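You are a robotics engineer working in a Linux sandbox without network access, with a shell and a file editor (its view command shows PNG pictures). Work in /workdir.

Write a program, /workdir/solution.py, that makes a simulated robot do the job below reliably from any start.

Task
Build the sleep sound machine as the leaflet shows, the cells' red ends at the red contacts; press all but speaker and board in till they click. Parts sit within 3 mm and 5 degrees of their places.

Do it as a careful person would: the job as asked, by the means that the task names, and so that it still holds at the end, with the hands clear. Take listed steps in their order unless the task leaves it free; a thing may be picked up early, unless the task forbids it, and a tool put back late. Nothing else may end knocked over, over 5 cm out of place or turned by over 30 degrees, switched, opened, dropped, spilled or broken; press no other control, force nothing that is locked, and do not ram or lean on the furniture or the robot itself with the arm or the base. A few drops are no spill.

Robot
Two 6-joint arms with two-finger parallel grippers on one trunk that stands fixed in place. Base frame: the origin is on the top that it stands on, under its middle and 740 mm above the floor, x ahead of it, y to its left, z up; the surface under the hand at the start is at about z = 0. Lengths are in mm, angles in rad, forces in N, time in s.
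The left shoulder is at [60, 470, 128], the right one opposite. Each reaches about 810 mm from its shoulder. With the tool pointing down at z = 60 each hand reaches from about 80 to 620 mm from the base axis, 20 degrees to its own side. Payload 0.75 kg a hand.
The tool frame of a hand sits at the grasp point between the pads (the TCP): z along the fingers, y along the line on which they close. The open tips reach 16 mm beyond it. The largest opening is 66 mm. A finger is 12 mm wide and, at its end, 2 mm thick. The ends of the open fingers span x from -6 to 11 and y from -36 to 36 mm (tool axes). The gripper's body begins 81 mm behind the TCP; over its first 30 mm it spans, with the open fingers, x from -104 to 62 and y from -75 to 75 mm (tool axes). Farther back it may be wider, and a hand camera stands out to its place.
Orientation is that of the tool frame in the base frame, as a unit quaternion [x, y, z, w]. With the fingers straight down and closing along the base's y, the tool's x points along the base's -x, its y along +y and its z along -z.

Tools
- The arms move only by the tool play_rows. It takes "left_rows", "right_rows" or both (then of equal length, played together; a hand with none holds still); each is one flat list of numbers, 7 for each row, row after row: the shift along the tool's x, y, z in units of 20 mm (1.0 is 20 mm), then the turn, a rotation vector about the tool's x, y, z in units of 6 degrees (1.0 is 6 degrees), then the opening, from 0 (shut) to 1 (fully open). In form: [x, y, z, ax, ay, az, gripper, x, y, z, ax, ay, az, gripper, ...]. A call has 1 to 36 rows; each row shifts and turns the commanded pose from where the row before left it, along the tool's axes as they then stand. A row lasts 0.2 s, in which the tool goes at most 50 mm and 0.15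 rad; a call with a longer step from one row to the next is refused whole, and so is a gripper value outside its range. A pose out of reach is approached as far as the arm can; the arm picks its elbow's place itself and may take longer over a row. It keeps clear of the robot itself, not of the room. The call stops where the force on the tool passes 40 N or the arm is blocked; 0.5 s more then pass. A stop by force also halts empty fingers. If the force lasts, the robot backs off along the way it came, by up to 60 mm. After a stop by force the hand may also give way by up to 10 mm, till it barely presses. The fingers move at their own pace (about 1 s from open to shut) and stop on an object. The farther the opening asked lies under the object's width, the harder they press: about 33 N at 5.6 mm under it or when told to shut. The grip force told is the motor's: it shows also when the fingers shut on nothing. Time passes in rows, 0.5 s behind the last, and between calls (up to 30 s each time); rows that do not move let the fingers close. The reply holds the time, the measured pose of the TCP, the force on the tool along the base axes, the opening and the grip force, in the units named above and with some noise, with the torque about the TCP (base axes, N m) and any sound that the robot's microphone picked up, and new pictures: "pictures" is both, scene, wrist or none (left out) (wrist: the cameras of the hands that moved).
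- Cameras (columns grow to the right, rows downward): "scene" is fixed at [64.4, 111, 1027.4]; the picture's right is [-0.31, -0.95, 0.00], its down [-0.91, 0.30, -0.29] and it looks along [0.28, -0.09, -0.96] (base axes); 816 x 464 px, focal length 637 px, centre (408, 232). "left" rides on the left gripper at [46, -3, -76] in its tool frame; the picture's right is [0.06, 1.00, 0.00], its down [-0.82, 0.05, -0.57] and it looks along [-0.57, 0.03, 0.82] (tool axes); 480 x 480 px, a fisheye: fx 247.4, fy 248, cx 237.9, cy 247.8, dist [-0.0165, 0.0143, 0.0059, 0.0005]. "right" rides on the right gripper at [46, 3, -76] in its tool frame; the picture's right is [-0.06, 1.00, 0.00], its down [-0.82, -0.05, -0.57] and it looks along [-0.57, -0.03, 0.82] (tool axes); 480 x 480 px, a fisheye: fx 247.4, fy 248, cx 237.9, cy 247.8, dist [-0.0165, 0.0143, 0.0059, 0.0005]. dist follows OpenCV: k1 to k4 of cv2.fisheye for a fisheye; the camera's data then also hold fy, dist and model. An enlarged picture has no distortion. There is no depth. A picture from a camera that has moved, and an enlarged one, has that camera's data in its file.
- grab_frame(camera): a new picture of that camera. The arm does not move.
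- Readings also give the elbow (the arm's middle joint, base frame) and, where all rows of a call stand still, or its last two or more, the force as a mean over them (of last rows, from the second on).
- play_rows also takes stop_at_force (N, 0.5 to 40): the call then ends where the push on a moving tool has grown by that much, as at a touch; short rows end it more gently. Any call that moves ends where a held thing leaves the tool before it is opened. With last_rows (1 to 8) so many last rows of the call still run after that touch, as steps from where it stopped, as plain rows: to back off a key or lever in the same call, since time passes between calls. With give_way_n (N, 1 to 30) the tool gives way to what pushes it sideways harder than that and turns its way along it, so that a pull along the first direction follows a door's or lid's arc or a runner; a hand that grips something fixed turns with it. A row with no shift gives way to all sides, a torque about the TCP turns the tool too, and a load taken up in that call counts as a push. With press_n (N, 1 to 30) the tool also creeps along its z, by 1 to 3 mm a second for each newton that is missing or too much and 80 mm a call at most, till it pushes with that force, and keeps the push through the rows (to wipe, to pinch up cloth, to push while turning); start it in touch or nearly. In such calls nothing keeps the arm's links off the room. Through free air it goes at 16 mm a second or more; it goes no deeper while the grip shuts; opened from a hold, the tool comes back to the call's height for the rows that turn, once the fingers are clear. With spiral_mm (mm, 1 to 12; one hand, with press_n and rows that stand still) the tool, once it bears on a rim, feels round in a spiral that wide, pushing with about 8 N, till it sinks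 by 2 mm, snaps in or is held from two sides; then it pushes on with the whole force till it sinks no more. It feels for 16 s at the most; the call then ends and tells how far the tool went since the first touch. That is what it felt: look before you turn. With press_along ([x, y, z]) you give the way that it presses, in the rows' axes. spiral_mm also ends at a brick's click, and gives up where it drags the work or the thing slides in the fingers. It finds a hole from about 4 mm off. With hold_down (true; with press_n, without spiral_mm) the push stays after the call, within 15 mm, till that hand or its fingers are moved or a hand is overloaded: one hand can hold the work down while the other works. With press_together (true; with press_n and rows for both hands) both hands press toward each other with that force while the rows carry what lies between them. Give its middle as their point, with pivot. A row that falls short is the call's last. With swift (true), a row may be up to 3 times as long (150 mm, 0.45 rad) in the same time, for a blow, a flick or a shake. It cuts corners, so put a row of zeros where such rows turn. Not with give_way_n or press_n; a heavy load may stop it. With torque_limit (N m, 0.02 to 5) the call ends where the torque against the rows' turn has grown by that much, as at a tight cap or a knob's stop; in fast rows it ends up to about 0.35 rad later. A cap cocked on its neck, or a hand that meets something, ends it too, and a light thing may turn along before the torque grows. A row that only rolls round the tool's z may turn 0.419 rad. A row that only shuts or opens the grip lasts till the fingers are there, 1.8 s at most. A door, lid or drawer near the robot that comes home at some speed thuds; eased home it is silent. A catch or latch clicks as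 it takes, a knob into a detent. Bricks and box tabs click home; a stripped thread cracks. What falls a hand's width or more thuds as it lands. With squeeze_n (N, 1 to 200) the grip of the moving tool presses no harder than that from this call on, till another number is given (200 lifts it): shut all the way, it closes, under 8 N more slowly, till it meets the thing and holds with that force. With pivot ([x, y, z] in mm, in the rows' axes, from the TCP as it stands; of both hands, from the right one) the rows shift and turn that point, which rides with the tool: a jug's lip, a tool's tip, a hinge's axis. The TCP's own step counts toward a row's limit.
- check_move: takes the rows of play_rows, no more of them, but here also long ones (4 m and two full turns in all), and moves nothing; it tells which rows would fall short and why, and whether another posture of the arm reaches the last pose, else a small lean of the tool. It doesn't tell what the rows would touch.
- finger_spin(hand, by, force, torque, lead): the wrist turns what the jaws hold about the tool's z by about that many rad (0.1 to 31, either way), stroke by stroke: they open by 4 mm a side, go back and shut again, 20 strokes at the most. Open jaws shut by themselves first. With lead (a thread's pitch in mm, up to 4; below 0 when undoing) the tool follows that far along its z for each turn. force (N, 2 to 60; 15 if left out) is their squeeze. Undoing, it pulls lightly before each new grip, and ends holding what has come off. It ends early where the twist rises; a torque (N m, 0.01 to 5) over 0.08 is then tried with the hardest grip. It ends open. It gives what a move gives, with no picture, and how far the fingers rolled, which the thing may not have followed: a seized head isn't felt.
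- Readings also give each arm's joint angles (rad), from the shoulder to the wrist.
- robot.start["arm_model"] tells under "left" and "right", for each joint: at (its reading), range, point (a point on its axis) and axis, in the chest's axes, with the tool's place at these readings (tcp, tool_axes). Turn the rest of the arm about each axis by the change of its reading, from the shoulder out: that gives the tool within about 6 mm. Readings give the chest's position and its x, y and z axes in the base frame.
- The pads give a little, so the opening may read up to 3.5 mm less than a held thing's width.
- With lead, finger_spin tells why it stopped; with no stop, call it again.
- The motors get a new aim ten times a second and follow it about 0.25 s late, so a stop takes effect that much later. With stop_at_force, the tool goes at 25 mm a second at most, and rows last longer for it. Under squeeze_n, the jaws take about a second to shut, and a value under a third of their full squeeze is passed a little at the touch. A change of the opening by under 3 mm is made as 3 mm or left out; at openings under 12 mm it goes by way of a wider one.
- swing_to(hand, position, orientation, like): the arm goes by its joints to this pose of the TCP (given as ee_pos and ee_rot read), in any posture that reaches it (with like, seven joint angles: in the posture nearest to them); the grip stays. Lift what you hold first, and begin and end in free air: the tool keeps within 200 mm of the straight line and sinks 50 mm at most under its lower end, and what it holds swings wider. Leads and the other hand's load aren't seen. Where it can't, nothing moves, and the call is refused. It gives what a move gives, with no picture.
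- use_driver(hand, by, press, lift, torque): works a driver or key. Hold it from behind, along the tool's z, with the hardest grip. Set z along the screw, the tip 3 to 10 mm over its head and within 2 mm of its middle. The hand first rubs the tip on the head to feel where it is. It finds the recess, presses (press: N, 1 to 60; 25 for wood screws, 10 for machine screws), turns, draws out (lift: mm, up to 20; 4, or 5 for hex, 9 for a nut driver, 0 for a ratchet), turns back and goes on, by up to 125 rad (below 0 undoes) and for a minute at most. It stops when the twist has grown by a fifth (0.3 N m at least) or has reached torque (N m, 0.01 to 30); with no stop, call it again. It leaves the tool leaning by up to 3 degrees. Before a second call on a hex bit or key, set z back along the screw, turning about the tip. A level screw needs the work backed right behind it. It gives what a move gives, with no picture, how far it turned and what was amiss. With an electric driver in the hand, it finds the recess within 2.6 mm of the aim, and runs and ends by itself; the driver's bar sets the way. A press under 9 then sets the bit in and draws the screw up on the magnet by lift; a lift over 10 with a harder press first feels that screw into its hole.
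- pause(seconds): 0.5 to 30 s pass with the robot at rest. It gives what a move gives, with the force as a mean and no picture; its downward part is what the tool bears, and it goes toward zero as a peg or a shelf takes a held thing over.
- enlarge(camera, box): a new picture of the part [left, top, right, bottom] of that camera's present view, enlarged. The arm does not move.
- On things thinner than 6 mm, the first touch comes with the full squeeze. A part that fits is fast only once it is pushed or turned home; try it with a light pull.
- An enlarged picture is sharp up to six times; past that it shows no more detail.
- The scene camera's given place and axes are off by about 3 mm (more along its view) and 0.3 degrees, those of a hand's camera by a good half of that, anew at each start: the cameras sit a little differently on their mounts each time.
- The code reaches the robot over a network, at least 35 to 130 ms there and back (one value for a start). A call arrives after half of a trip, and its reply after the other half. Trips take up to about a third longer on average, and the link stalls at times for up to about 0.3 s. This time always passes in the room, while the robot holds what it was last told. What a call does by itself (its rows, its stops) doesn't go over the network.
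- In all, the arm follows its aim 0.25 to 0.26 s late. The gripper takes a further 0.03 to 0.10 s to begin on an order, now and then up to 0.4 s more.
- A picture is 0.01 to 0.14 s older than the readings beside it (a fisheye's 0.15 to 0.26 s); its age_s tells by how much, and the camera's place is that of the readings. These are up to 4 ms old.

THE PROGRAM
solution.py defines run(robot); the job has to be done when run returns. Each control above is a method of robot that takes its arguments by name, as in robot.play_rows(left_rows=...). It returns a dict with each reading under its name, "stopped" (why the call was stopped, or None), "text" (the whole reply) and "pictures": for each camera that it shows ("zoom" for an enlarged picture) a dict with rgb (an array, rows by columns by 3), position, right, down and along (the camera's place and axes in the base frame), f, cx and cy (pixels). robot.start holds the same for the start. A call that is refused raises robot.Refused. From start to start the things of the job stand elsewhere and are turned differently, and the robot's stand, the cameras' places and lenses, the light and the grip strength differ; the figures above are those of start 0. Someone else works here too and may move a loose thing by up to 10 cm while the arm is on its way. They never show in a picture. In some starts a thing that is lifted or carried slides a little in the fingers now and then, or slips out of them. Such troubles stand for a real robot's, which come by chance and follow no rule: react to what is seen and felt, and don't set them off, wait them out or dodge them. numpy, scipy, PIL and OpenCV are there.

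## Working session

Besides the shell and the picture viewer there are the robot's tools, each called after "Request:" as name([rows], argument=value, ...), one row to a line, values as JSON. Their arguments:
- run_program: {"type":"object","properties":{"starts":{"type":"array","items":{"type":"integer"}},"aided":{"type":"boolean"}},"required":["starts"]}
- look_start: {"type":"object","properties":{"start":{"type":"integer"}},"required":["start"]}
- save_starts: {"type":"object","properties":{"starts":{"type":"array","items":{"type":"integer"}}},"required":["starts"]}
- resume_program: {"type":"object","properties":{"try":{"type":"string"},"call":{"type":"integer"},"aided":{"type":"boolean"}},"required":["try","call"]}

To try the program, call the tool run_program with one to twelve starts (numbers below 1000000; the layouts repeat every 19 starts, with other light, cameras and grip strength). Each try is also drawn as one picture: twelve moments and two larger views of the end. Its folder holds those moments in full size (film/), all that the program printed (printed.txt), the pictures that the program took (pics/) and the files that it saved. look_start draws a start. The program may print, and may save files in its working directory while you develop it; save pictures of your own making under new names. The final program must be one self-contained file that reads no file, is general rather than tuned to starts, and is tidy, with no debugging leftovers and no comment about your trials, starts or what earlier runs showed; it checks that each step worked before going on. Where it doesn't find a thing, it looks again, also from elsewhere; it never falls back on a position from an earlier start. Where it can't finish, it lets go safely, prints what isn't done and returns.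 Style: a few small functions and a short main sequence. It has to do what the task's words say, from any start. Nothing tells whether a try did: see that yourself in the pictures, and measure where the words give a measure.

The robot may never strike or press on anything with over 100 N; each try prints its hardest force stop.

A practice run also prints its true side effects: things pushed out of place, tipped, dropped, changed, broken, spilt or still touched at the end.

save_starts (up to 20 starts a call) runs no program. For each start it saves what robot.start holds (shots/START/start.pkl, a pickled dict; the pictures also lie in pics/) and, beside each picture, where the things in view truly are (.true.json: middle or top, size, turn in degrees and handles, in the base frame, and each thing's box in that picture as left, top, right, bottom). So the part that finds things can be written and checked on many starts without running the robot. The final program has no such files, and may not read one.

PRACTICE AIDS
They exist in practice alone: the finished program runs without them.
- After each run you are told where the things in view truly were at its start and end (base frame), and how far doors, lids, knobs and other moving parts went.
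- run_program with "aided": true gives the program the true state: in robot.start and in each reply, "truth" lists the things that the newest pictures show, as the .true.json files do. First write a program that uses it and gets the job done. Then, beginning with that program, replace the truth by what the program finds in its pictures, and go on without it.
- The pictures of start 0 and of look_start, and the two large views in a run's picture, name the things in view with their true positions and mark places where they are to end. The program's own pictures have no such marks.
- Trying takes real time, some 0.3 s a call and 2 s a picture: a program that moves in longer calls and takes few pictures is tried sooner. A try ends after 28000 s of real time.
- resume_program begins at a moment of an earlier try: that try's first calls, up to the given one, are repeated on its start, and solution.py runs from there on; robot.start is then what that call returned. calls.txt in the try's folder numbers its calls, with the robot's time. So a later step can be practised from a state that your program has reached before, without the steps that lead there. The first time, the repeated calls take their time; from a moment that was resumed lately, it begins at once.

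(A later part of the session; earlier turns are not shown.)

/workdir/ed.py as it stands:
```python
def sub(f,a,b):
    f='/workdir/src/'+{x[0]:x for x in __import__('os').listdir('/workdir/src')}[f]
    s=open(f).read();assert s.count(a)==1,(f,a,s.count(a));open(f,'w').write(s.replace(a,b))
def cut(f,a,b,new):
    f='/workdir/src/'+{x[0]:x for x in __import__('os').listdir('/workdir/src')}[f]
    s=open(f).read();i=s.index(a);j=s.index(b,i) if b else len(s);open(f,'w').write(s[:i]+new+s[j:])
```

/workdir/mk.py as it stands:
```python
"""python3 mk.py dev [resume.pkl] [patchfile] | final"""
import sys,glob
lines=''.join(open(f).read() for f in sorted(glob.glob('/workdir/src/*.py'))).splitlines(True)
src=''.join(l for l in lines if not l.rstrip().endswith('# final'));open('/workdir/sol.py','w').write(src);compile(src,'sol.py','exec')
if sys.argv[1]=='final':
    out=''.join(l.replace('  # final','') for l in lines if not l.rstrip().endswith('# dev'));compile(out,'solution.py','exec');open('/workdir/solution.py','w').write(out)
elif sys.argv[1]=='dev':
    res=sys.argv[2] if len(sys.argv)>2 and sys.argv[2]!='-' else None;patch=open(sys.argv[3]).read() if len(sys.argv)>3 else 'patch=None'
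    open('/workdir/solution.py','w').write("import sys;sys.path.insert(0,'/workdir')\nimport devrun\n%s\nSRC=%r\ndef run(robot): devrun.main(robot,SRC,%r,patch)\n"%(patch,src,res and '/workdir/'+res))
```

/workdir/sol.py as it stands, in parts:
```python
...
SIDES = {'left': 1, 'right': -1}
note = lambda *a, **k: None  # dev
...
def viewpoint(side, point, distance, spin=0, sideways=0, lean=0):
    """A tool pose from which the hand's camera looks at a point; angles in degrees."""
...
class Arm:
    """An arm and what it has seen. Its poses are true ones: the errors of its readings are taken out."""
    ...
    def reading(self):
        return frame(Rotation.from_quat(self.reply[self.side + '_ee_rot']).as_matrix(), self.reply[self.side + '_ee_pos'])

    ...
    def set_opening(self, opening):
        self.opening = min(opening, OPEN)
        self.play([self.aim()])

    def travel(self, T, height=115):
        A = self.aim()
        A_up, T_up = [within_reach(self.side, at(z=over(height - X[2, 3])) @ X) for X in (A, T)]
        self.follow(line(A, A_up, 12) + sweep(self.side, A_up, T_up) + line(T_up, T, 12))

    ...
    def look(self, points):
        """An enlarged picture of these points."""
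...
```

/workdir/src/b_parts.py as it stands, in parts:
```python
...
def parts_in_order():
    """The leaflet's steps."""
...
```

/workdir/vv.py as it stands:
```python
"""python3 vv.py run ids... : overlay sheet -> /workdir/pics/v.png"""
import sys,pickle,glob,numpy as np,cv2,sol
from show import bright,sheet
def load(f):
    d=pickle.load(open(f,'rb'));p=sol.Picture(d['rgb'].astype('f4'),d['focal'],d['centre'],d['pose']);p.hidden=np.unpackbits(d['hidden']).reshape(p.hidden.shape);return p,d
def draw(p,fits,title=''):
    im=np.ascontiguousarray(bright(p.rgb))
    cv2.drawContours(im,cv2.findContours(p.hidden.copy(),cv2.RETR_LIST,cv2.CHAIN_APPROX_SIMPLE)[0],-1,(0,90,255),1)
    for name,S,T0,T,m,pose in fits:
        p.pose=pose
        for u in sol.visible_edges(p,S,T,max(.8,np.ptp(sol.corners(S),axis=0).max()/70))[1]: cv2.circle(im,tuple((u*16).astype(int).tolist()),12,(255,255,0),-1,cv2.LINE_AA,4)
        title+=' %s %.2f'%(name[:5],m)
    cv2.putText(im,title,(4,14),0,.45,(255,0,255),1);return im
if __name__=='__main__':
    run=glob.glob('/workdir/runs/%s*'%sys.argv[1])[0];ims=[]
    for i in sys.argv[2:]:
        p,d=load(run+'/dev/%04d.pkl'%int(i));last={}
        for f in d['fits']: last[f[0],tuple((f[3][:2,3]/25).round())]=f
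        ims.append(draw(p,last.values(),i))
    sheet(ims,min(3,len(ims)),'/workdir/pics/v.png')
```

Request:
run_program(starts=[3,4,6,7,8,9], aided=true)

```text
start 3: the program ran to its end; ended at 575 s after 224 calls; force stops 0; side effects: none; picture: runs/030_start3/film.png
truly, at the start (base frame, mm): sound machine chassis middle [288.0, 6.0, 17.0], turned -46.0 degrees; small speaker middle [224.0, 241.0, 19.0], turned -94.0 degrees; circuit board middle [347.0, 197.0, 24.0], turned -38.0 degrees; lithium cell middle [209.0, 348.0, 11.0], turned -94.0 degrees; lithium cell middle [254.0, 345.0, 11.0], turned 86.0 degrees; sound machine cover middle [324.0, -234.0, 25.0], turned -104.0 degrees; speaker grille middle [237.0, -156.0, 12.0], turned -104.0 degrees; sound cartridge middle [246.0, -276.0, 23.0], turned -104.0 degrees; power button middle [252.0, -221.0, 11.0], turned -104.0 degrees; control knob middle [205.0, -205.0, 12.0], turned -104.0 degrees; control knob middle [163.0, -251.0, 12.0], turned -121.0 degrees; cover tray middle [268.0, -220.0, 6.0], turned -104.0 degrees; leaflet middle [533.0, 27.0, 133.0], turned -87.0 degrees; cell tray middle [275.0, 290.0, 7.0], turned -94.0 degrees
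truly, at the end (base frame, mm): sound machine chassis middle [288.0, 7.0, 17.0], turned -46.0 degrees; small speaker middle [206.0, 239.0, 21.0], turned -77.0 degrees; circuit board middle [316.0, 232.0, 18.0], turned -46.0 degrees; lithium cell middle [317.0, -4.0, 17.0], turned -46.0 degrees; lithium cell middle [298.0, -22.0, 17.0], turned -46.0 degrees; sound machine cover middle [324.0, -234.0, 25.0], turned -104.0 degrees; speaker grille middle [237.0, -156.0, 12.0], turned -104.0 degrees; sound cartridge middle [246.0, -276.0, 23.0], turned -104.0 degrees; power button middle [252.0, -221.0, 11.0], turned -104.0 degrees; control knob middle [205.0, -205.0, 12.0], turned -104.0 degrees; control knob middle [163.0, -251.0, 12.0], turned -121.0 degrees; cell tray middle [275.0, 290.0, 7.0], turned -94.0 degrees; cover tray middle [268.0, -220.0, 6.0], turned -104.0 degrees

start 4: the program ran to its end; ended at 912 s after 374 calls; force stops 0; side effects: none; picture: runs/030_start4/film.png
truly, at the start (base frame, mm): sound machine chassis middle [269.0, 23.0, 17.0], turned -57.0 degrees; small speaker middle [222.0, 233.0, 19.0], turned -90.0 degrees; circuit board middle [338.0, 180.0, 25.0], turned 76.0 degrees; lithium cell middle [200.0, 338.0, 11.0], turned -90.0 degrees; lithium cell middle [245.0, 338.0, 11.0], turned 90.0 degrees; sound machine cover middle [328.0, -215.0, 25.0], turned -90.0 degrees; speaker grille middle [225.0, -160.0, 12.0], turned -90.0 degrees; sound cartridge middle [262.0, -275.0, 23.0], turned -90.0 degrees; power button middle [255.0, -220.0, 11.0], turned -90.0 degrees; control knob middle [205.0, -215.0, 12.0], turned -90.0 degrees; control knob middle [74.0, -250.0, 8.0], turned -58.0 degrees; cover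 tray middle [270.0, -215.0, 6.0], turned -90.0 degrees; leaflet middle [549.0, 43.0, 133.0], turned -88.0 degrees; cell tray middle [270.0, 285.0, 7.0], turned -90.0 degrees
truly, at the end (base frame, mm): sound machine chassis middle [267.0, 22.0, 17.0], turned -57.0 degrees; small speaker middle [240.0, 64.0, 25.0], turned -86.0 degrees; circuit board middle [282.0, -2.0, 41.0], turned -57.0 degrees; lithium cell middle [272.0, -8.0, 17.0], turned -57.0 degrees; lithium cell middle [293.0, 6.0, 17.0], turned -57.0 degrees; sound machine cover middle [267.0, 22.0, 27.0], turned -57.0 degrees; speaker grille middle [240.0, 64.0, 49.0], turned 122.0 degrees; sound cartridge middle [300.0, -2.0, 48.0], turned 123.0 degrees; power button middle [263.0, 28.0, 51.0], turned 136.0 degrees; control knob middle [270.0, 0.0, 52.0], turned -103.0 degrees; control knob middle [289.0, -31.0, 52.0], turned -86.0 degrees; cell tray middle [270.0, 285.0, 7.0], turned -90.0 degrees; cover tray middle [266.0, -218.0, 6.0], turned -91.0 degrees; leaflet middle [549.0, 43.0, 133.0], turned -88.0 degrees

start 6: the program ran to its end; ended at 948 s after 385 calls; force stops 1, the hardest at 40 N; side effects: none; picture: runs/030_start6/film.png
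truly, at the start (base frame, mm): sound machine chassis middle [244.0, 31.0, 17.0], turned 22.0 degrees; small speaker middle [227.0, 245.0, 19.0], turned -84.0 degrees; circuit board middle [322.0, 392.0, 27.0], turned 51.0 degrees; lithium cell middle [194.0, 347.0, 11.0], turned -84.0 degrees; lithium cell middle [239.0, 351.0, 11.0], turned 96.0 degrees; sound machine cover middle [328.0, -215.0, 25.0], turned -90.0 degrees; speaker grille middle [225.0, -160.0, 12.0], turned -90.0 degrees; sound cartridge middle [262.0, -275.0, 23.0], turned -90.0 degrees; power button middle [255.0, -220.0, 11.0], turned -90.0 degrees; control knob middle [205.0, -215.0, 12.0], turned -90.0 degrees; control knob middle [232.0, -350.0, 8.0], turned 22.0 degrees; cover tray middle [270.0, -215.0, 6.0], turned -90.0 degrees; leaflet middle [526.0, 12.0, 133.0], turned -94.0 degrees; cell tray middle [269.0, 301.0, 7.0], turned -84.0 degrees
truly, at the end (base frame, mm): sound machine chassis middle [243.0, 31.0, 17.0], turned 22.0 degrees; small speaker middle [197.0, 12.0, 25.0], turned -92.0 degrees; circuit board middle [269.0, 42.0, 41.0], turned 22.0 degrees; lithium cell middle [264.0, 54.0, 17.0], turned 23.0 degrees; lithium cell middle [274.0, 30.0, 17.0], turned 22.0 degrees; sound machine cover middle [243.0, 31.0, 27.0], turned 22.0 degrees; speaker grille middle [197.0, 12.0, 49.0], turned -84.0 degrees; sound cartridge middle [272.0, 59.0, 48.0], turned 23.0 degrees; power button middle [236.0, 28.0, 51.0], turned 6.0 degrees; control knob middle [298.0, 43.0, 52.0], turned 139.0 degrees; control knob middle [265.0, 29.0, 52.0], turned -63.0 degrees; cell tray middle [270.0, 301.0, 7.0], turned -84.0 degrees; cover tray middle [268.0, -220.0, 6.0], turned -91.0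 degrees

start 7: the program ran to its end; ended at 961 s after 392 calls; force stops 0; side effects: none; picture: runs/030_start7/film.png
truly, at the start (base frame, mm): sound machine chassis middle [280.0, 16.0, 17.0], turned -142.0 degrees; small speaker middle [238.0, 232.0, 19.0], turned -88.0 degrees; circuit board middle [348.0, 391.0, 25.0], turned -180.0 degrees; lithium cell middle [213.0, 336.0, 11.0], turned -88.0 degrees; lithium cell middle [258.0, 337.0, 11.0], turned 92.0 degrees; sound machine cover middle [335.0, -210.0, 25.0], turned -91.0 degrees; speaker grille middle [233.0, -153.0, 12.0], turned -91.0 degrees; sound cartridge middle [269.0, -269.0, 23.0], turned -91.0 degrees; power button middle [262.0, -214.0, 11.0], turned -91.0 degrees; control knob middle [212.0, -208.0, 12.0], turned -91.0 degrees; control knob middle [124.0, -276.0, 8.0], turned 79.0 degrees; cell tray middle [284.0, 285.0, 7.0], turned -88.0 degrees; cover tray middle [277.0, -209.0, 6.0], turned -91.0 degrees; leaflet middle [556.0, 78.0, 133.0], turned -90.0 degrees
truly, at the end (base frame, mm): sound machine chassis middle [190.0, 54.0, 17.0], turned -142.0 degrees; small speaker middle [230.0, 85.0, 25.0], turned -98.0 degrees; circuit board middle [168.0, 36.0, 41.0], turned -142.0 degrees; lithium cell middle [176.0, 26.0, 17.0], turned -142.0 degrees; lithium cell middle [160.0, 47.0, 17.0], turned -142.0 degrees; sound machine cover middle [190.0, 54.0, 27.0], turned -142.0 degrees; speaker grille middle [230.0, 85.0, 49.0], turned -82.0 degrees; sound cartridge middle [169.0, 18.0, 48.0], turned -142.0 degrees; power button middle [196.0, 58.0, 51.0], turned 164.0 degrees; control knob middle [168.0, 49.0, 52.0], turned 144.0 degrees; control knob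 middle [140.0, 27.0, 52.0], turned 11.0 degrees; cell tray middle [284.0, 285.0, 7.0], turned -88.0 degrees; cover tray middle [274.0, -212.0, 6.0], turned -91.0 degrees; leaflet middle [556.0, 78.0, 133.0], turned -90.0 degrees

start 8: the program ran to its end; ended at 921 s after 378 calls; force stops 0; side effects: none; picture: runs/030_start8/film.png
truly, at the start (base frame, mm): sound machine chassis middle [281.0, -4.0, 17.0], turned 174.0 degrees; small speaker middle [287.0, 206.0, 19.0], turned -87.0 degrees; circuit board middle [439.0, 309.0, 25.0], turned 168.0 degrees; lithium cell middle [261.0, 310.0, 11.0], turned -87.0 degrees; lithium cell middle [306.0, 312.0, 11.0], turned 93.0 degrees; sound machine cover middle [378.0, -265.0, 25.0], turned -90.0 degrees; speaker grille middle [275.0, -210.0, 12.0], turned -90.0 degrees; sound cartridge middle [312.0, -325.0, 23.0], turned -90.0 degrees; power button middle [305.0, -270.0, 11.0], turned -90.0 degrees; control knob middle [255.0, -265.0, 12.0], turned -90.0 degrees; control knob middle [36.0, -286.0, 8.0], turned -25.0 degrees; cell tray middle [333.0, 260.0, 7.0], turned -87.0 degrees; leaflet middle [573.0, -14.0, 133.0], turned -89.0 degrees; cover tray middle [320.0, -265.0, 6.0], turned -90.0 degrees
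truly, at the end (base frame, mm): sound machine chassis middle [280.0, -2.0, 17.0], turned 173.0 degrees; small speaker middle [330.0, -8.0, 25.0], turned 114.0 degrees; circuit board middle [252.0, 1.0, 41.0], turned 173.0 degrees; lithium cell middle [254.0, 14.0, 17.0], turned 173.0 degrees; lithium cell middle [251.0, -11.0, 17.0], turned 173.0 degrees; sound machine cover middle [280.0, -2.0, 27.0], turned 173.0 degrees; speaker grille middle [330.0, -8.0, 49.0], turned 128.0 degrees; sound cartridge middle [241.0, -12.0, 48.0], turned -7.0 degrees; power button middle [287.0, -3.0, 51.0], turned -68.0 degrees; control knob middle [262.0, 10.0, 52.0], turned -38.0 degrees; control knob middle [226.0, 15.0, 52.0], turned -137.0 degrees; cover tray middle [316.0, -268.0, 6.0], turned -91.0 degrees; cell tray middle [333.0, 260.0, 7.0], turned -87.0 degrees

start 9: the program ran to its end; ended at 917 s after 379 calls; force stops 0; side effects: none; picture: runs/030_start9/film.png
truly, at the start (base frame, mm): sound machine chassis middle [302.0, -54.0, 17.0], turned -149.0 degrees; small speaker middle [244.0, 129.0, 19.0], turned -100.0 degrees; circuit board middle [403.0, 217.0, 27.0], turned 115.0 degrees; lithium cell middle [241.0, 236.0, 11.0], turned -100.0 degrees; lithium cell middle [285.0, 229.0, 11.0], turned 80.0 degrees; sound machine cover middle [380.0, -257.0, 25.0], turned -89.0 degrees; speaker grille middle [276.0, -204.0, 12.0], turned -89.0 degrees; sound cartridge middle [315.0, -318.0, 23.0], turned -89.0 degrees; power button middle [307.0, -263.0, 11.0], turned -89.0 degrees; control knob middle [257.0, -259.0, 12.0], turned -89.0 degrees; control knob middle [91.0, -284.0, 8.0], turned 151.0 degrees; cell tray middle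 [301.0, 172.0, 7.0], turned -100.0 degrees; cover tray middle [322.0, -258.0, 6.0], turned -89.0 degrees; leaflet middle [598.0, 22.0, 133.0], turned -90.0 degrees
truly, at the end (base frame, mm): sound machine chassis middle [301.0, -52.0, 17.0], turned -149.0 degrees; small speaker middle [344.0, -26.0, 25.0], turned 49.0 degrees; circuit board middle [277.0, -66.0, 41.0], turned -149.0 degrees; lithium cell middle [270.0, -55.0, 17.0], turned -149.0 degrees; lithium cell middle [284.0, -77.0, 17.0], turned -149.0 degrees; sound machine cover middle [301.0, -52.0, 27.0], turned -149.0 degrees; speaker grille middle [344.0, -26.0, 49.0], turned -53.0 degrees; sound cartridge middle [276.0, -85.0, 48.0], turned 31.0 degrees; power button middle [307.0, -49.0, 51.0], turned -74.0 degrees; control knob middle [279.0, -54.0, 52.0], turned -77.0 degrees; control knob middle [248.0, -72.0, 52.0], turned -178.0 degrees; cover tray middle [318.0, -259.0, 6.0], turned -90.0 degrees; cell tray middle [300.0, 172.0, 7.0], turned -100.0 degrees
```

```bash
cd /workdir; python3 st.py 030 | cut -c1-420
```

```text
## 030_start3 END t 575 calls 224
  0 c38 (1.0,-0.3|4.1) SNAPh@12/8 z-0.6 S[1.5 0.1 -2.6 t3 m0.60] S[1.9 0.2 -3.5 t3 m0.70]
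  1 c88 (0.9,-0.0|5.5) SNAPh@16/13 z-0.4 S[-2.9 0.4 4.1 t2 m0.76] S[-2.9 0.2 4.0 t2 m0.77]
  2 c138 [147] stopped in row 7 (left hand): the held thing left the tool; the commanded pose is now the measured one !!speaker: the left arm was stopped: stopped in row 7 (left hand): the held thing left the tool; the commanded pose is now !!speaker: no speaker is to be seen !!speaker: no speaker is to be seen !!speaker: no speaker is to be seen !!speaker: no speaker is to be seen !!speaker: no speaker is to be seen
## 030_start4 END t 912 calls 374
  0 c38 (-0.5,-0.3|5.7) SNAPh@12/8 z1.4 S[-0.4 -0.2 1.0 t2 m0.41] S[0.0 -0.1 -0.5 t1 m0.42]
  1 c88 held [-0.37 -0.15  0.12  0.01 -0.13 -0.82] 0.47 held [ 0.01  0.18  0.01  0.04 -0.17 -0.34] 0.41 (0.7,-0.2|4.5) SNAPh@12/11 z-1.2 S[-1.9 -0.2 2.8 t1 m0.62] S[-2.5 -0.2 3.4 t2 m0.57]
  2 c136 (0.7,0.1|0.4) S[0.2 -0.1 0.1 t0 m1.09]
  3 c160 held [-0.08  0.07  0.38 -0.22 -0.45  0.02] 0.43 held [ 0.02  0.    0.02  0.01  0.01 -0.  ] 0.45 (-0.4,0.2|0.7) S[-0.7 0.2 -0.5 t1 m0.62]
  4 c184 (0.0,0.1|2.3) SNAPh@16/15 z0.5 S[0.1 -0.1 0.1 t0 m1.02]
  5 c217 (-0.3,0.7|2.1) SNAPh@28/27 z0.7 S[0.2 -0.1 0.3 t0 m1.06]
  6 c248 (-0.2,0.7|6.3) SNAPh@24/26 z-0.3 S[0.4 -0.3 -0.8 t1 m0.61]
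  7 c279 held [-0.4   0.29 -1.68 -0.58  0.16 -0.03] 1.15 (-0.5,0.2|2.2) SNAPh@32/27 z1.1 S[0.1 0.1 -0.9 t2 m0.82]
  8 c311 held [-0.02  0.01  0.01 -0.1  -0.05 -0.  ] 0.42 (-0.1,-0.1|1.5) SNAPh@28/28 z-0.6 S[0.3 -0.1 -0.9 t0 m0.50]
  9 c342 held [-0.03 -0.02  0.06 -0.01 -0.04 -0.  ] 0.40 (-0.6,0.7|9.7) SNAPh@8/14 z0.2 S[0.7 0.0 -0.5 t1 m0.57] !!The sleep sound machine is built.
## 030_start6 END t 948 calls 385
  0 c38 (-0.2,-0.0|5.3) SNAPh@20/20 z-1.0 S[-0.6 0.8 0.6 t1 m0.46] S[-0.4 0.7 0.2 t1 m0.45]
  1 c90 (0.0,-0.2|5.7) SNAPh@12/13 z2.1 S[-1.1 1.1 3.4 t5 m0.74] S[-1.5 1.4 2.9 t3 m0.69]
  2 c138 (0.6,0.3|0.4) S[0.2 0.2 0.3 t0 m1.34]
  3 c162 !!board: the fingers are 4.5 mm apart on the board [174] stopped in row 13 (left hand): the force on the tool passed its limit at 40 N (the readings are from after the stop); the commanded pose is now  held [ 0.    0.01  0.69  0.28 -3.45 -0.23] 0.69 (-0.2,-0.4|0.2) S[0.2 -0.2 -0.5 t1 m0.73]
  4 c202 (-0.2,0.7|0.9) SNAPh@28/29 z-0.4 S[-0.1 -0.4 0.2 t1 m1.05]
  5 c238 (0.6,-0.5|0.8) SNAPh@16/19 z-0.4 S[-0.0 -0.0 0.7 t1 m0.88]
  6 c266 (0.5,0.5|5.1) SNAPh@24/24 z0.2 S[1.9 1.5 -1.7 t3 m0.77]
  7 c296 (-0.3,0.7|2.0) SNAPh@24/25 z0.8 S[0.1 -0.1 -0.8 t1 m0.79]
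  8 c326 (0.3,0.7|1.7) SNAPh@24/26 z0.5 S[0.1 0.0 -1.1 t0 m0.89]
  9 c356 (-0.5,-0.1|1.2) SNAPh@16/17 z0.0 S[0.5 0.1 -0.5 t0 m1.13] !!The sleep sound machine is built.
## 030_start7 END t 961 calls 392
  0 c58 (0.5,0.6|4.3) SNAPh@8/4 z-1.4 S[-1.2 -1.8 3.3 t2 m0.70] S[-0.8 -1.0 1.8 t3 m0.69]
  1 c108 (-0.0,0.4|4.5) SNAPh@16/17 z-1.0 S[-0.5 -0.7 1.2 t2 m0.55] S[-0.3 -0.3 0.3 t1 m0.53]
  2 c157 (-0.1,-0.0|-0.0) S[0.1 0.2 -0.0 t0 m1.20]
  3 c181 held [ 0.37 -0.08  0.44  0.19  3.77 -0.02] 0.68 (0.1,0.2|0.0) S[-0.1 -0.4 0.4 t1 m0.81]
  4 c205 (-0.6,-0.2|2.1) SNAPh@24/22 z-0.4 S[0.0 0.3 0.1 t0 m0.79]
  5 c240 (-0.1,-0.3|1.7) SNAPh@28/25 z-0.1 S[0.6 0.1 0.7 t0 m0.88]
  6 c271 held [-0.5   0.   -0.49  0.8  -0.27 -0.05] 0.36 held [ 0.07 -0.07 -0.09  0.11  0.09  0.01] 0.45 held [ 0.16 -0.02 -0.48 -0.12 -0.06  0.02] 0.34 (-0.5,0.2|6.9) SNAPh@20/19 z1.1 S[0.9 1.3 0.3 t1 m0.79]
  7 c300 held [-0.34  0.03  4.08 -0.06 -0.66 -0.01] 0.66 (-0.7,-0.1|2.2) SNAPh@20/17 z-1.1 S[0.5 0.5 0.8 t0 m0.71]
  8 c329 held [-0.01 -0.13 -0.91  0.02 -0.14 -0.  ] 0.38 held [-0.14  0.01  0.11 -0.06 -0.17 -0.  ] 0.30 held [ 0.1   0.02 -0.11 -0.02  0.15 -0.  ] 0.31 (-0.1,0.7|1.6) SNAPh@24/20 z0.1 S[0.3 0.3 -0.4 t1 m0.79]
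  9 c359 held [ 0.25 -0.26 -1.46 -0.02  0.35 -0.12] 0.43 (0.0,-0.1|2.6) SNAPh@16/16 z1.6 S[0.1 -0.1 -0.2 t0 m1.00] !!The sleep sound machine is built.
## 030_start8 END t 921 calls 378
  0 c38 (-0.7,0.7|4.8) SNAPh@12/14 z-1.2 S[0.2 -0.9 2.0 t2 m0.94] S[-0.1 -1.4 3.5 t2 m0.96]
  1 c88 !!cell: the cell is no longer under the hand held [ 0.14  0.01 -1.09 -0.03  3.02  0.23] 0.90 (-0.3,0.5|4.7) SNAPh@12/10 z1.0 S[-0.2 -1.0 5.4 t1 m0.94] S[-0.1 -0.8 3.3 t1 m0.95]
  2 c144 (-0.3,0.8|0.9) S[-0.2 0.0 -0.1 t0 m1.35]
  3 c169 (0.9,-0.1|-0.4) S[0.2 -0.2 0.2 t1 m0.83]
  4 c193 (0.6,-0.4|1.2) SNAPh@20/18 z0.1 S[-0.2 -0.0 -0.1 t0 m0.96]
  5 c227 (0.0,-0.0|1.9) SNAPh@28/25 z-0.5 S[-0.3 -0.1 -0.2 t1 m0.97]
  6 c258 (-0.2,-0.3|5.0) SNAPh@24/22 z-0.6 S[0.2 0.6 -0.1 t1 m1.04]
  7 c288 (0.6,-1.1|1.1) SNAPh@12/16 z0.3 S[-0.0 -0.3 -0.2 t0 m1.05]
  8 c315 (0.8,0.3|1.0) SNAPh@24/23 z-0.1 S[0.2 -0.2 -0.9 t0 m1.00]
  9 c345 (-1.1,-0.5|2.4) SNAPh@16/18 z1.5 S[0.1 0.0 0.0 t0 m1.03] !!The sleep sound machine is built.
## 030_start9 END t 917 calls 379
  0 c38 held [-0.07  0.02  0.36  0.   -0.04 -0.16] 0.45 (0.4,0.5|5.2) SNAPh@12/9 z-0.7 S[-1.1 -2.2 4.0 t3 m0.73] S[-1.2 -2.1 4.2 t3 m0.71]
  1 c88 held [ 0.07 -0.1  -0.25  0.    0.02  0.13] 0.40 (0.1,0.9|4.6) SNAPh@12/14 z0.5 S[-1.0 -1.4 3.4 t3 m0.65] S[-0.9 -1.3 3.2 t3 m0.65]
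  2 c136 (-0.3,0.1|-0.2) S[-0.2 0.5 -0.3 t1 m1.13]
  3 c160 held [-0.27  0.04  0.63 -1.04  4.95  0.31] 0.68 (-0.3,0.2|-0.3) S[-0.1 -0.5 0.4 t0 m0.75]
  4 c184 held [ 0.52  0.1   6.12  0.09 -0.31  0.07] 0.86 (-0.6,-0.8|1.2) SNAPh@20/20 z-0.6 S[-0.0 0.1 -0.0 t0 m0.94]
  5 c218 !!grille: the fingers are 0.0 mm apart on the grille (-0.6,-0.0|1.5) SNAPh@24/20 z-0.3 S[0.3 0.0 0.4 t1 m1.14]
  6 c260 (-0.8,-0.1|5.5) SNAPh@20/16 z-0.4 S[2.1 1.9 0.9 t3 m1.15]
  7 c289 (0.1,-0.3|2.1) SNAPh@20/22 z1.1 S[0.3 0.2 -0.2 t1 m0.87]
  8 c318 (-0.4,-0.1|2.1) SNAPh@16/16 z0.9 S[0.2 0.0 -0.3 t0 m0.98]
  9 c346 (-0.5,-0.3|1.4) SNAPh@16/19 z0.6 S[-0.0 -0.1 0.5 t1 m1.09] !!The sleep sound machine is built.
```

```bash
cd /workdir; sed -n '/===== 2/,$p' runs/030_start3/log.txt | cut -c1-200 | head -40; grep -n "^14[4-9]\|^15[0-2]" runs/030_start3/calls.txt | cut -c1-300; sed -n '/===== 3/,/===== 4/p' runs/030_start6/log.txt | cut -c1-170 | head -50
```

```text
===== 2 call 138 t 368
  plan speaker 1.0 axis [ 0.  0. -1.] w 45
  match 140 speaker 0.74+1.31 [222.3 243.5   4.1] 0
  plan speaker 1.3 axis [ 0.  0. -1.] w 45
  fit 142 speaker 1.02 [ 0.07 -0.01  0.31  0.03  0.03  0.01]
   settle [-0.51 -0.62  1.76]
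   settle [-0.94  0.08 -0.44]
   grasp [-0.34  0.31  0.45]
   width 42.9
   [147] stopped in row 7 (left hand): the held thing left the tool; the commanded pose is now the measured one
speaker: the left arm was stopped: stopped in row 7 (left hand): the held thing left the tool; the commanded pose is now the measured one
  match 151 speaker 0.79+0.32 [203.  239.2   3.8] -0
  match 151 speaker 0.53+0.40 [313.1 227.5   4. ] -0
  match 151 speaker 0.32+0.33 [291.2 250.9   3.4] -0
  match 151 board 0.65+0.95 [312.8 234.   10. ] -45
  survey [223.02 243.2 ] [('board', 345, 200), ('board', 313, 234)]
  match 153 speaker 0.79+0.31 [205.  239.4   4.5] 0
  match 153 speaker 0.52+0.48 [312.1 225.4   4.1] 0
  match 153 speaker 0.32+0.34 [291.1 250.7   3.7] 0
  match 153 board 0.64+0.96 [312.8 234.    9.9] -45
  survey [222.26 243.27] [('board', 345, 200), ('board', 313, 234)]
  match 155 speaker 0.86+0.27 [206.9 240.7   4.2] 0
  match 155 speaker 0.54+0.38 [317.2 230.8   4.1] -0
  match 155 board 0.61+0.83 [313.7 235.    8.8] -46
  survey (290, 270) [('board', 345, 200), ('board', 314, 235)]
  match 157 speaker 0.58+0.43 [322.  237.9   3. ] 0
  match 157 speaker 0.52+0.19 [439.9 258.2  -0.2] -0
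  match 157 speaker 0.35+0.31 [435.9 228.1  -0.1] -0
  match 157 board 0.59+0.88 [314.3 236.3   9.5] -46
  survey (410, 330) [('board', 345, 200), ('board', 314, 236)]
  match 159 speaker 0.65+0.37 [202.1 243.7   3.6] 0
  match 159 speaker 0.45+0.16 [ 79.5 416.9   0. ] -0
  match 159 speaker 0.29+0.10 [103.2 437.7   0.1] 0
  survey (170, 300) [('board', 345, 200), ('board', 314, 236)]
  match 161 speaker 0.72+0.39 [205.5 233.8   3.7] 0
  match 161 speaker 0.54+0.26 [325.  213.    3.6] 0
  match 161 speaker 0.40+0.27 [311.6 226.6   4.2] -0
  match 161 board 0.64+0.92 [313.9 234.1   6.1] -46
  survey (300, 120) [('board', 345, 200), ('board', 314, 234)]
  survey (320, 440) [('board', 345, 200), ('board', 314, 234)]
144:144 382.0 s play_rows
145:145 387.1 s play_rows
146:146 388.9 s play_rows
147:147 391.1 s play_rows
148:148 392.6 s play_rows
149:149 395.6 s play_rows
150:150 397.9 s play_rows
151:151 398.1 s enlarge
152:152 401.5 s play_rows
===== 3 call 162 t 416
  plan board 0.0 axis [-0. -0. -1.] w 11.8
  match 164 board 0.70+0.77 [318.7 390.4  12.6] 50
  plan board 0.0 axis [-0. -0. -1.] w 11.8
  fit 166 board 0.70 [ 0.42  0.16  0.22  0.16 -0.08  0.02]
   settle [-1.29 -1.12  1.52]
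   settle [ 0.21 -0.01  0.44]
   grasp [-0.12 -1.04  0.24]
   width 10.9
board: the fingers are 4.5 mm apart on the board
   settle [ 1.74 -1.73  7.08]
   [174] stopped in row 13 (left hand): the force on the tool passed its limit at 40 N (the readings are from after the stop); the commanded pose is now the measured one
  match 178 board 0.76+0.94 [320.7 389.2  16. ] 50
  survey [318.87 390.12] [('board', 321, 389)]
  plan board 0.0 axis [-0. -0. -1.] w 11.8
  match 180 board 0.70+0.76 [320.8 388.7  13.1] 50
  plan board 0.0 axis [-0. -0. -1.] w 11.8
  fit 182 board 0.66 [-0.09  0.07 -0.3   0.08 -0.04 -0.05]
   settle [-1.91  3.35 -5.39]
   settle [-0.39 -0.16 -1.24]
   grasp [-0.05  0.98 -1.45]
   width 10.9
  fit 188 board 0.60 [-0.11 -0.19  0.23 -0.16 -0.11 -0.02]
  fit 188 board 0.60 [-0.11 -0.19  0.23 -0.14 -0.11 -0.01]
  fit 188 board 0.60 [-0. -0.  0. -0. -0.  0.]
  held [-0.18 -0.12 -0.23 -0.11 -0.14  0.01] 0.60
  fit 190 board 0.70 [-0.04 -0.17 -1.27 -3.64  0.28  0.25]
  fit 190 board 0.69 [-0.04 -0.16 -1.27 -3.45  0.27  0.24]
  fit 190 board 0.70 [ 0.  0.  0.  0.  0. -0.]
  held [ 0.    0.01  0.69  0.28 -3.45 -0.23] 0.69
  fit 191 chassis 0.84 [ 0.28 -0.06 -0.18 -0.45  0.35  0.04]
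  fit 191 chassis 0.84 [ 0.   -0.   -0.18 -0.45  0.35  0.  ]
  fit 191 chassis 0.84 [-0.    0.   -0.18 -0.45  0.35  0.  ]
   settle [-1.02  1.33 -5.27]
   settle [-0.43  0.02 -3.68]
   settle [-0.44  0.42 -2.39]
  fit 195 board 0.66 [-0.07 -0.02  0.04 -0.45  0.67  0.03]
  fit 195 board 0.66 [-0.08 -0.02 -0.01 -0.27  0.61  0.04]
  fit 195 board 0.66 [ 0.   -0.    0.01 -0.01  0.01 -0.  ]
  held [-0.   -0.04 -0.11  0.61 -0.27 -0.01] 0.66
  push 0 [-0.16 -0.39  0.19  0.2   0.14 -0.08] F [-0.2  0.6  7.9] 10.9
  push 4 [-0.14 -0.46 -0.07 -0.05  0.1  -0.08] F [ 1.3 -5.4  8.8] 10.9
  fit 202 chassis 0.86 [-0.02  0.01  0.02 -0.37  0.17 -0.07]
  fit 202 chassis 0.86 [-0.    0.    0.03 -0.37  0.17 -0.  ]
  fit 202 chassis 0.86 [ 0.   -0.    0.03 -0.37  0.17  0.  ]
  fit 202 board 0.73 [ 0.24 -0.25 -0.46  0.59 -0.15  0.09]
SEATED board [ 0.24 -0.25 -0.46  0.59 -0.15  0.09] 0.73
TRUTH [('chassis', [244.0, 32.0, 17.0], 22.0, 0, [0.0, 34.0]), ('t board', [270.0, 42.0, 41.0], 22.0, 0, [27.0, 55.0])]
===== 4 call 202 t 521
```

View /workdir/runs/030_start3/film.png

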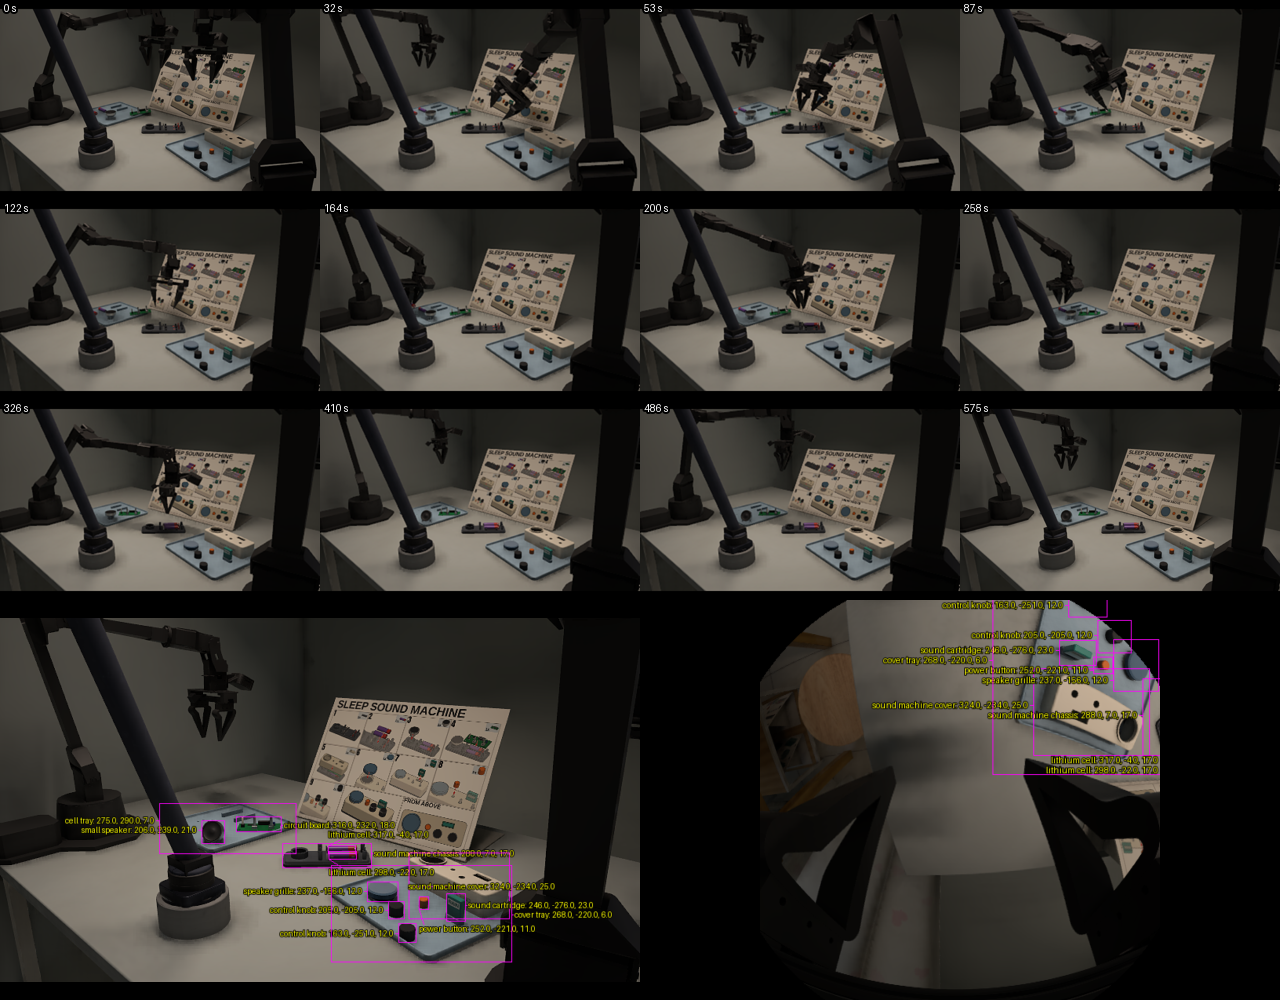

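```bash
cd /workdir; sed -n '/===== 5/,/===== 6/p' runs/030_start9/log.txt | cut -c1-150 | head -22; python3 - <<'E'
import pickle
for i in (151,): 
    d=pickle.load(open('runs/030_start3/dev/%04d.pkl'%i,'rb'));print([t for t in d['truth'] if 'speaker' in t['name']][0])
E
cat exp4.py; cat > exp5.py <<'E'
def patch(sol):
    import numpy as np,pickle
    def build(arms,parts):
        arm=arms['left'];arm.command=arm.reading();arm.set_opening(66);p=np.array([206,239,20.])
        for view in [(130,0,0,0),(130,0,0,50),(130,90,45,10),(130,-90,-45,10),(130,180,0,-20),(130,90,0,45)]:
            arm.travel(sol.viewpoint('left',p,*view),100);pic=arm.look([p+[x,y,z] for x in(-30,30) for y in(-30,30) for z in(-20,20)])
            sol.note('fit',pic,'x',sol.SPEAKER,np.eye(4),np.eye(4),0)
    sol.build=build
E
python3 mk.py dev runs/030_start3/state2.pkl exp5.py
```

```text
===== 5 call 218 t 569
  plan grille 0.0 axis [ 0.  0. -1.] w 47
  match 220 grille 0.74+0.74 [ 278.9 -205.7    3.4] -0
  plan grille 0.0 axis [ 0.  0. -1.] w 47
  fit 222 grille 0.66 [-0.26 -0.19  0.2   0.08 -0.06 -0.  ]
   settle [0.71 1.35 1.17]
   settle [0.41 0.24 0.56]
   grasp [-0.09 -0.27 -0.12]
   width 0.0
grille: the fingers are 0.0 mm apart on the grille
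  match 230 grille 0.74+0.89 [ 329.4 -230.4    3.2] -0
  match 230 cartridge 0.54+0.90 [ 317.3 -319.8    5.1] 91
  match 230 button 0.70+0.90 [ 309.8 -265.4    3.5] 0
  match 230 knob 1.02+1.01 [ 259.6 -261.4    4. ] -0
  match 230 knob 0.29+0.53 [ 318.  -319.4    3.8] 0
  survey [ 278.9  -205.46] [('grille', 329, -230), ('cartridge', 317, -320), ('button', 310, -265), ('knob', 260, -261)]
  plan grille 0.0 axis [ 0.  0. -1.] w 47
  match 232 grille 0.77+0.71 [ 329.3 -230.4    3.1] -0
  plan grille 0.0 axis [ 0.  0. -1.] w 47
  fit 234 grille 0.68 [-0.04 -0.21  0.29  0.04 -0.04 -0.  ]
   settle [ 0.01 -1.    0.43]
   settle [-1.39  0.72 -0.27]
{'name': 'small speaker', 'centre': [206.0, 239.0, 21.0], 'size': [45.0, 45.0, 30.0], 'yaw': -77.0, 'tilt': 61, 'foot_top_z': [-13.0, 55.0]}
def patch(sol):
    import numpy as np,pickle
    from sol import at,frame,about,inv,apply,UP,DEG,TIP,forward,joints,Arm,line,to_vector
    def run(P):
        a=Arm(P,'left');out=[];r=np.random.default_rng(1);R0=P._r
        a.follow(sol.sweep('left',a.aim(),frame(about(1,np.pi),(290,270,120))))
        while len(out)<700:
            near=len(out)<450
            h=r.uniform(-2,-.1);d=r.uniform(110,260);p=np.r_[sol.shoulder('left')[:2]+d*np.array([np.cos(h),np.sin(h)]),r.uniform(22,120)]
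            if not near: h=r.uniform(-1,1.6);p=np.array([np.cos(h),np.sin(h),0])*r.uniform(90,220)+[0,0,r.uniform(22,120)]
            T=frame(about(2,r.uniform(0,6.3))@about(1,np.pi+r.uniform(0,35)*DEG)@about(2,r.uniform(0,6.3)),p);q=joints('left',T)
            if abs(q[3])>2.7 or abs(q[5])>2.7 or q[4]>2.1 or q[4]<.35 or q[2]>3 or np.linalg.norm(sol.wrist('left',T))>590: continue
            path=sol.sweep('left',a.aim(),at(z=150-p[2])@T);path=path[1::2]+[path[-1],T];rows=[];C=a.command
            for X in path: rows+=[*(to_vector(inv(C)@X)/sol.ROW_UNIT).tolist(),.5];C=X
            try: t=R0.check_move(left_rows=rows)['text']
            except R0.Refused as e: t='REFUSED '+str(e)
            out.append((T,len(path),t,near))
        pickle.dump(out,open('exp.pkl','wb'))
    sol.run=run
```

Request:
resume_program(try="030_start3", call=149, aided=true)

```text
start 3: the program ran to its end; ended at 396 s after 0 calls; force stops 0; side effects: none; picture: runs/031_start3/film.png
truly, at the start (base frame, mm): sound machine chassis middle [288.0, 6.0, 17.0], turned -46.0 degrees; small speaker middle [224.0, 241.0, 19.0], turned -94.0 degrees; circuit board middle [347.0, 197.0, 24.0], turned -38.0 degrees; lithium cell middle [209.0, 348.0, 11.0], turned -94.0 degrees; lithium cell middle [254.0, 345.0, 11.0], turned 86.0 degrees; sound machine cover middle [324.0, -234.0, 25.0], turned -104.0 degrees; speaker grille middle [237.0, -156.0, 12.0], turned -104.0 degrees; sound cartridge middle [246.0, -276.0, 23.0], turned -104.0 degrees; power button middle [252.0, -221.0, 11.0], turned -104.0 degrees; control knob middle [205.0, -205.0, 12.0], turned -104.0 degrees; control knob middle [163.0, -251.0, 12.0], turned -121.0 degrees; cover tray middle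 [268.0, -220.0, 6.0], turned -104.0 degrees; leaflet middle [533.0, 27.0, 133.0], turned -87.0 degrees; cell tray middle [275.0, 290.0, 7.0], turned -94.0 degrees
truly, at the end (base frame, mm): sound machine chassis middle [288.0, 7.0, 17.0], turned -46.0 degrees; small speaker middle [206.0, 239.0, 21.0], turned -77.0 degrees; circuit board middle [316.0, 232.0, 18.0], turned -46.0 degrees; lithium cell middle [317.0, -4.0, 17.0], turned -46.0 degrees; lithium cell middle [298.0, -22.0, 17.0], turned -46.0 degrees; sound machine cover middle [324.0, -234.0, 25.0], turned -104.0 degrees; speaker grille middle [237.0, -156.0, 12.0], turned -104.0 degrees; sound cartridge middle [246.0, -276.0, 23.0], turned -104.0 degrees; power button middle [252.0, -221.0, 11.0], turned -104.0 degrees; control knob middle [205.0, -205.0, 12.0], turned -104.0 degrees; control knob middle [163.0, -251.0, 12.0], turned -121.0 degrees; cell tray middle [275.0, 290.0, 7.0], turned -94.0 degrees; cover tray middle [268.0, -220.0, 6.0], turned -104.0 degrees; leaflet middle [533.0, 27.0, 133.0], turned -87.0 degrees
```

```bash
cd /workdir; cat runs/031_start3/log.txt | tail; cat runs/031_start3/printed.txt | tail -20
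```

```text
    sol.run(P)
    ~~~~~~~^^^
  File "sol.py", line 1099, in run
    parts, arms = parts_in_order(), {side: Arm(robot, side) for side in SIDES}
                                           ~~~^^^^^^^^^^^^^
  File "sol.py", line 568, in __init__
    self.lens = robot.start['pictures'][side]
                ~~~~~~~~~~~~~~~~~~~~~~~^^^^^^
KeyError: 'left'
END t 396 calls 138
```

```bash
cd /workdir; python3 - <<'E'
from ed import *
sub('e','''    parts, arms = parts_in_order(), {side: Arm(robot, side) for side in SIDES}
    parts, arms = note('resume') or (parts, arms)  # dev
''','''    parts, arms = parts_in_order(), {side: Arm(robot, side) for side in SIDES}  # final
    parts, arms = note('resume') or (parts_in_order(), {side: Arm(robot, side) for side in SIDES})  # dev
''')
E
python3 mk.py dev runs/030_start3/state2.pkl exp5.py
```

```text
(no output)
```

Request:
resume_program(try="030_start3", call=149, aided=true)

```text
start 3: the program ran to its end; ended at 432 s after 13 calls; force stops 0; side effects: none; picture: runs/032_start3/film.png
truly, at the start (base frame, mm): sound machine chassis middle [288.0, 6.0, 17.0], turned -46.0 degrees; small speaker middle [224.0, 241.0, 19.0], turned -94.0 degrees; circuit board middle [347.0, 197.0, 24.0], turned -38.0 degrees; lithium cell middle [209.0, 348.0, 11.0], turned -94.0 degrees; lithium cell middle [254.0, 345.0, 11.0], turned 86.0 degrees; sound machine cover middle [324.0, -234.0, 25.0], turned -104.0 degrees; speaker grille middle [237.0, -156.0, 12.0], turned -104.0 degrees; sound cartridge middle [246.0, -276.0, 23.0], turned -104.0 degrees; power button middle [252.0, -221.0, 11.0], turned -104.0 degrees; control knob middle [205.0, -205.0, 12.0], turned -104.0 degrees; control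 knob middle [163.0, -251.0, 12.0], turned -121.0 degrees; cover tray middle [268.0, -220.0, 6.0], turned -104.0 degrees; leaflet middle [533.0, 27.0, 133.0], turned -87.0 degrees; cell tray middle [275.0, 290.0, 7.0], turned -94.0 degrees
truly, at the end (base frame, mm): sound machine chassis middle [288.0, 7.0, 17.0], turned -46.0 degrees; small speaker middle [206.0, 239.0, 21.0], turned -77.0 degrees; circuit board middle [316.0, 232.0, 18.0], turned -46.0 degrees; lithium cell middle [317.0, -4.0, 17.0], turned -46.0 degrees; lithium cell middle [298.0, -22.0, 17.0], turned -46.0 degrees; sound machine cover middle [324.0, -234.0, 25.0], turned -104.0 degrees; speaker grille middle [237.0, -156.0, 12.0], turned -104.0 degrees; sound cartridge middle [246.0, -276.0, 23.0], turned -104.0 degrees; power button middle [252.0, -221.0, 11.0], turned -104.0 degrees; control knob middle [205.0, -205.0, 12.0], turned -104.0 degrees; control knob middle [163.0, -251.0, 12.0], turned -121.0 degrees; cell tray middle [275.0, 290.0, 7.0], turned -94.0 degrees; cover tray middle [268.0, -220.0, 6.0], turned -104.0 degrees
```

```bash
cd /workdir; tail -5 runs/032_start3/log.txt; python3 vv.py 032_start3 $(ls runs/032_start3/dev | sed 's/.pkl//')
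```

```text
  fit 145 x 0.00 [0. 0. 0. 0. 0. 0.]
  fit 148 x 0.00 [0. 0. 0. 0. 0. 0.]
   [149] left hand out of reach, approached as far as the arm can: row 23 (row 23: joint 6 at its end (1 is at the shoulder); short by 3.0 mm and 0.07 rad)
Stopped: the left arm was stopped: out of reach. Not fitted: speaker, board, cover, grille, cartridge, button, knob, knob
END t 432 calls 151
```

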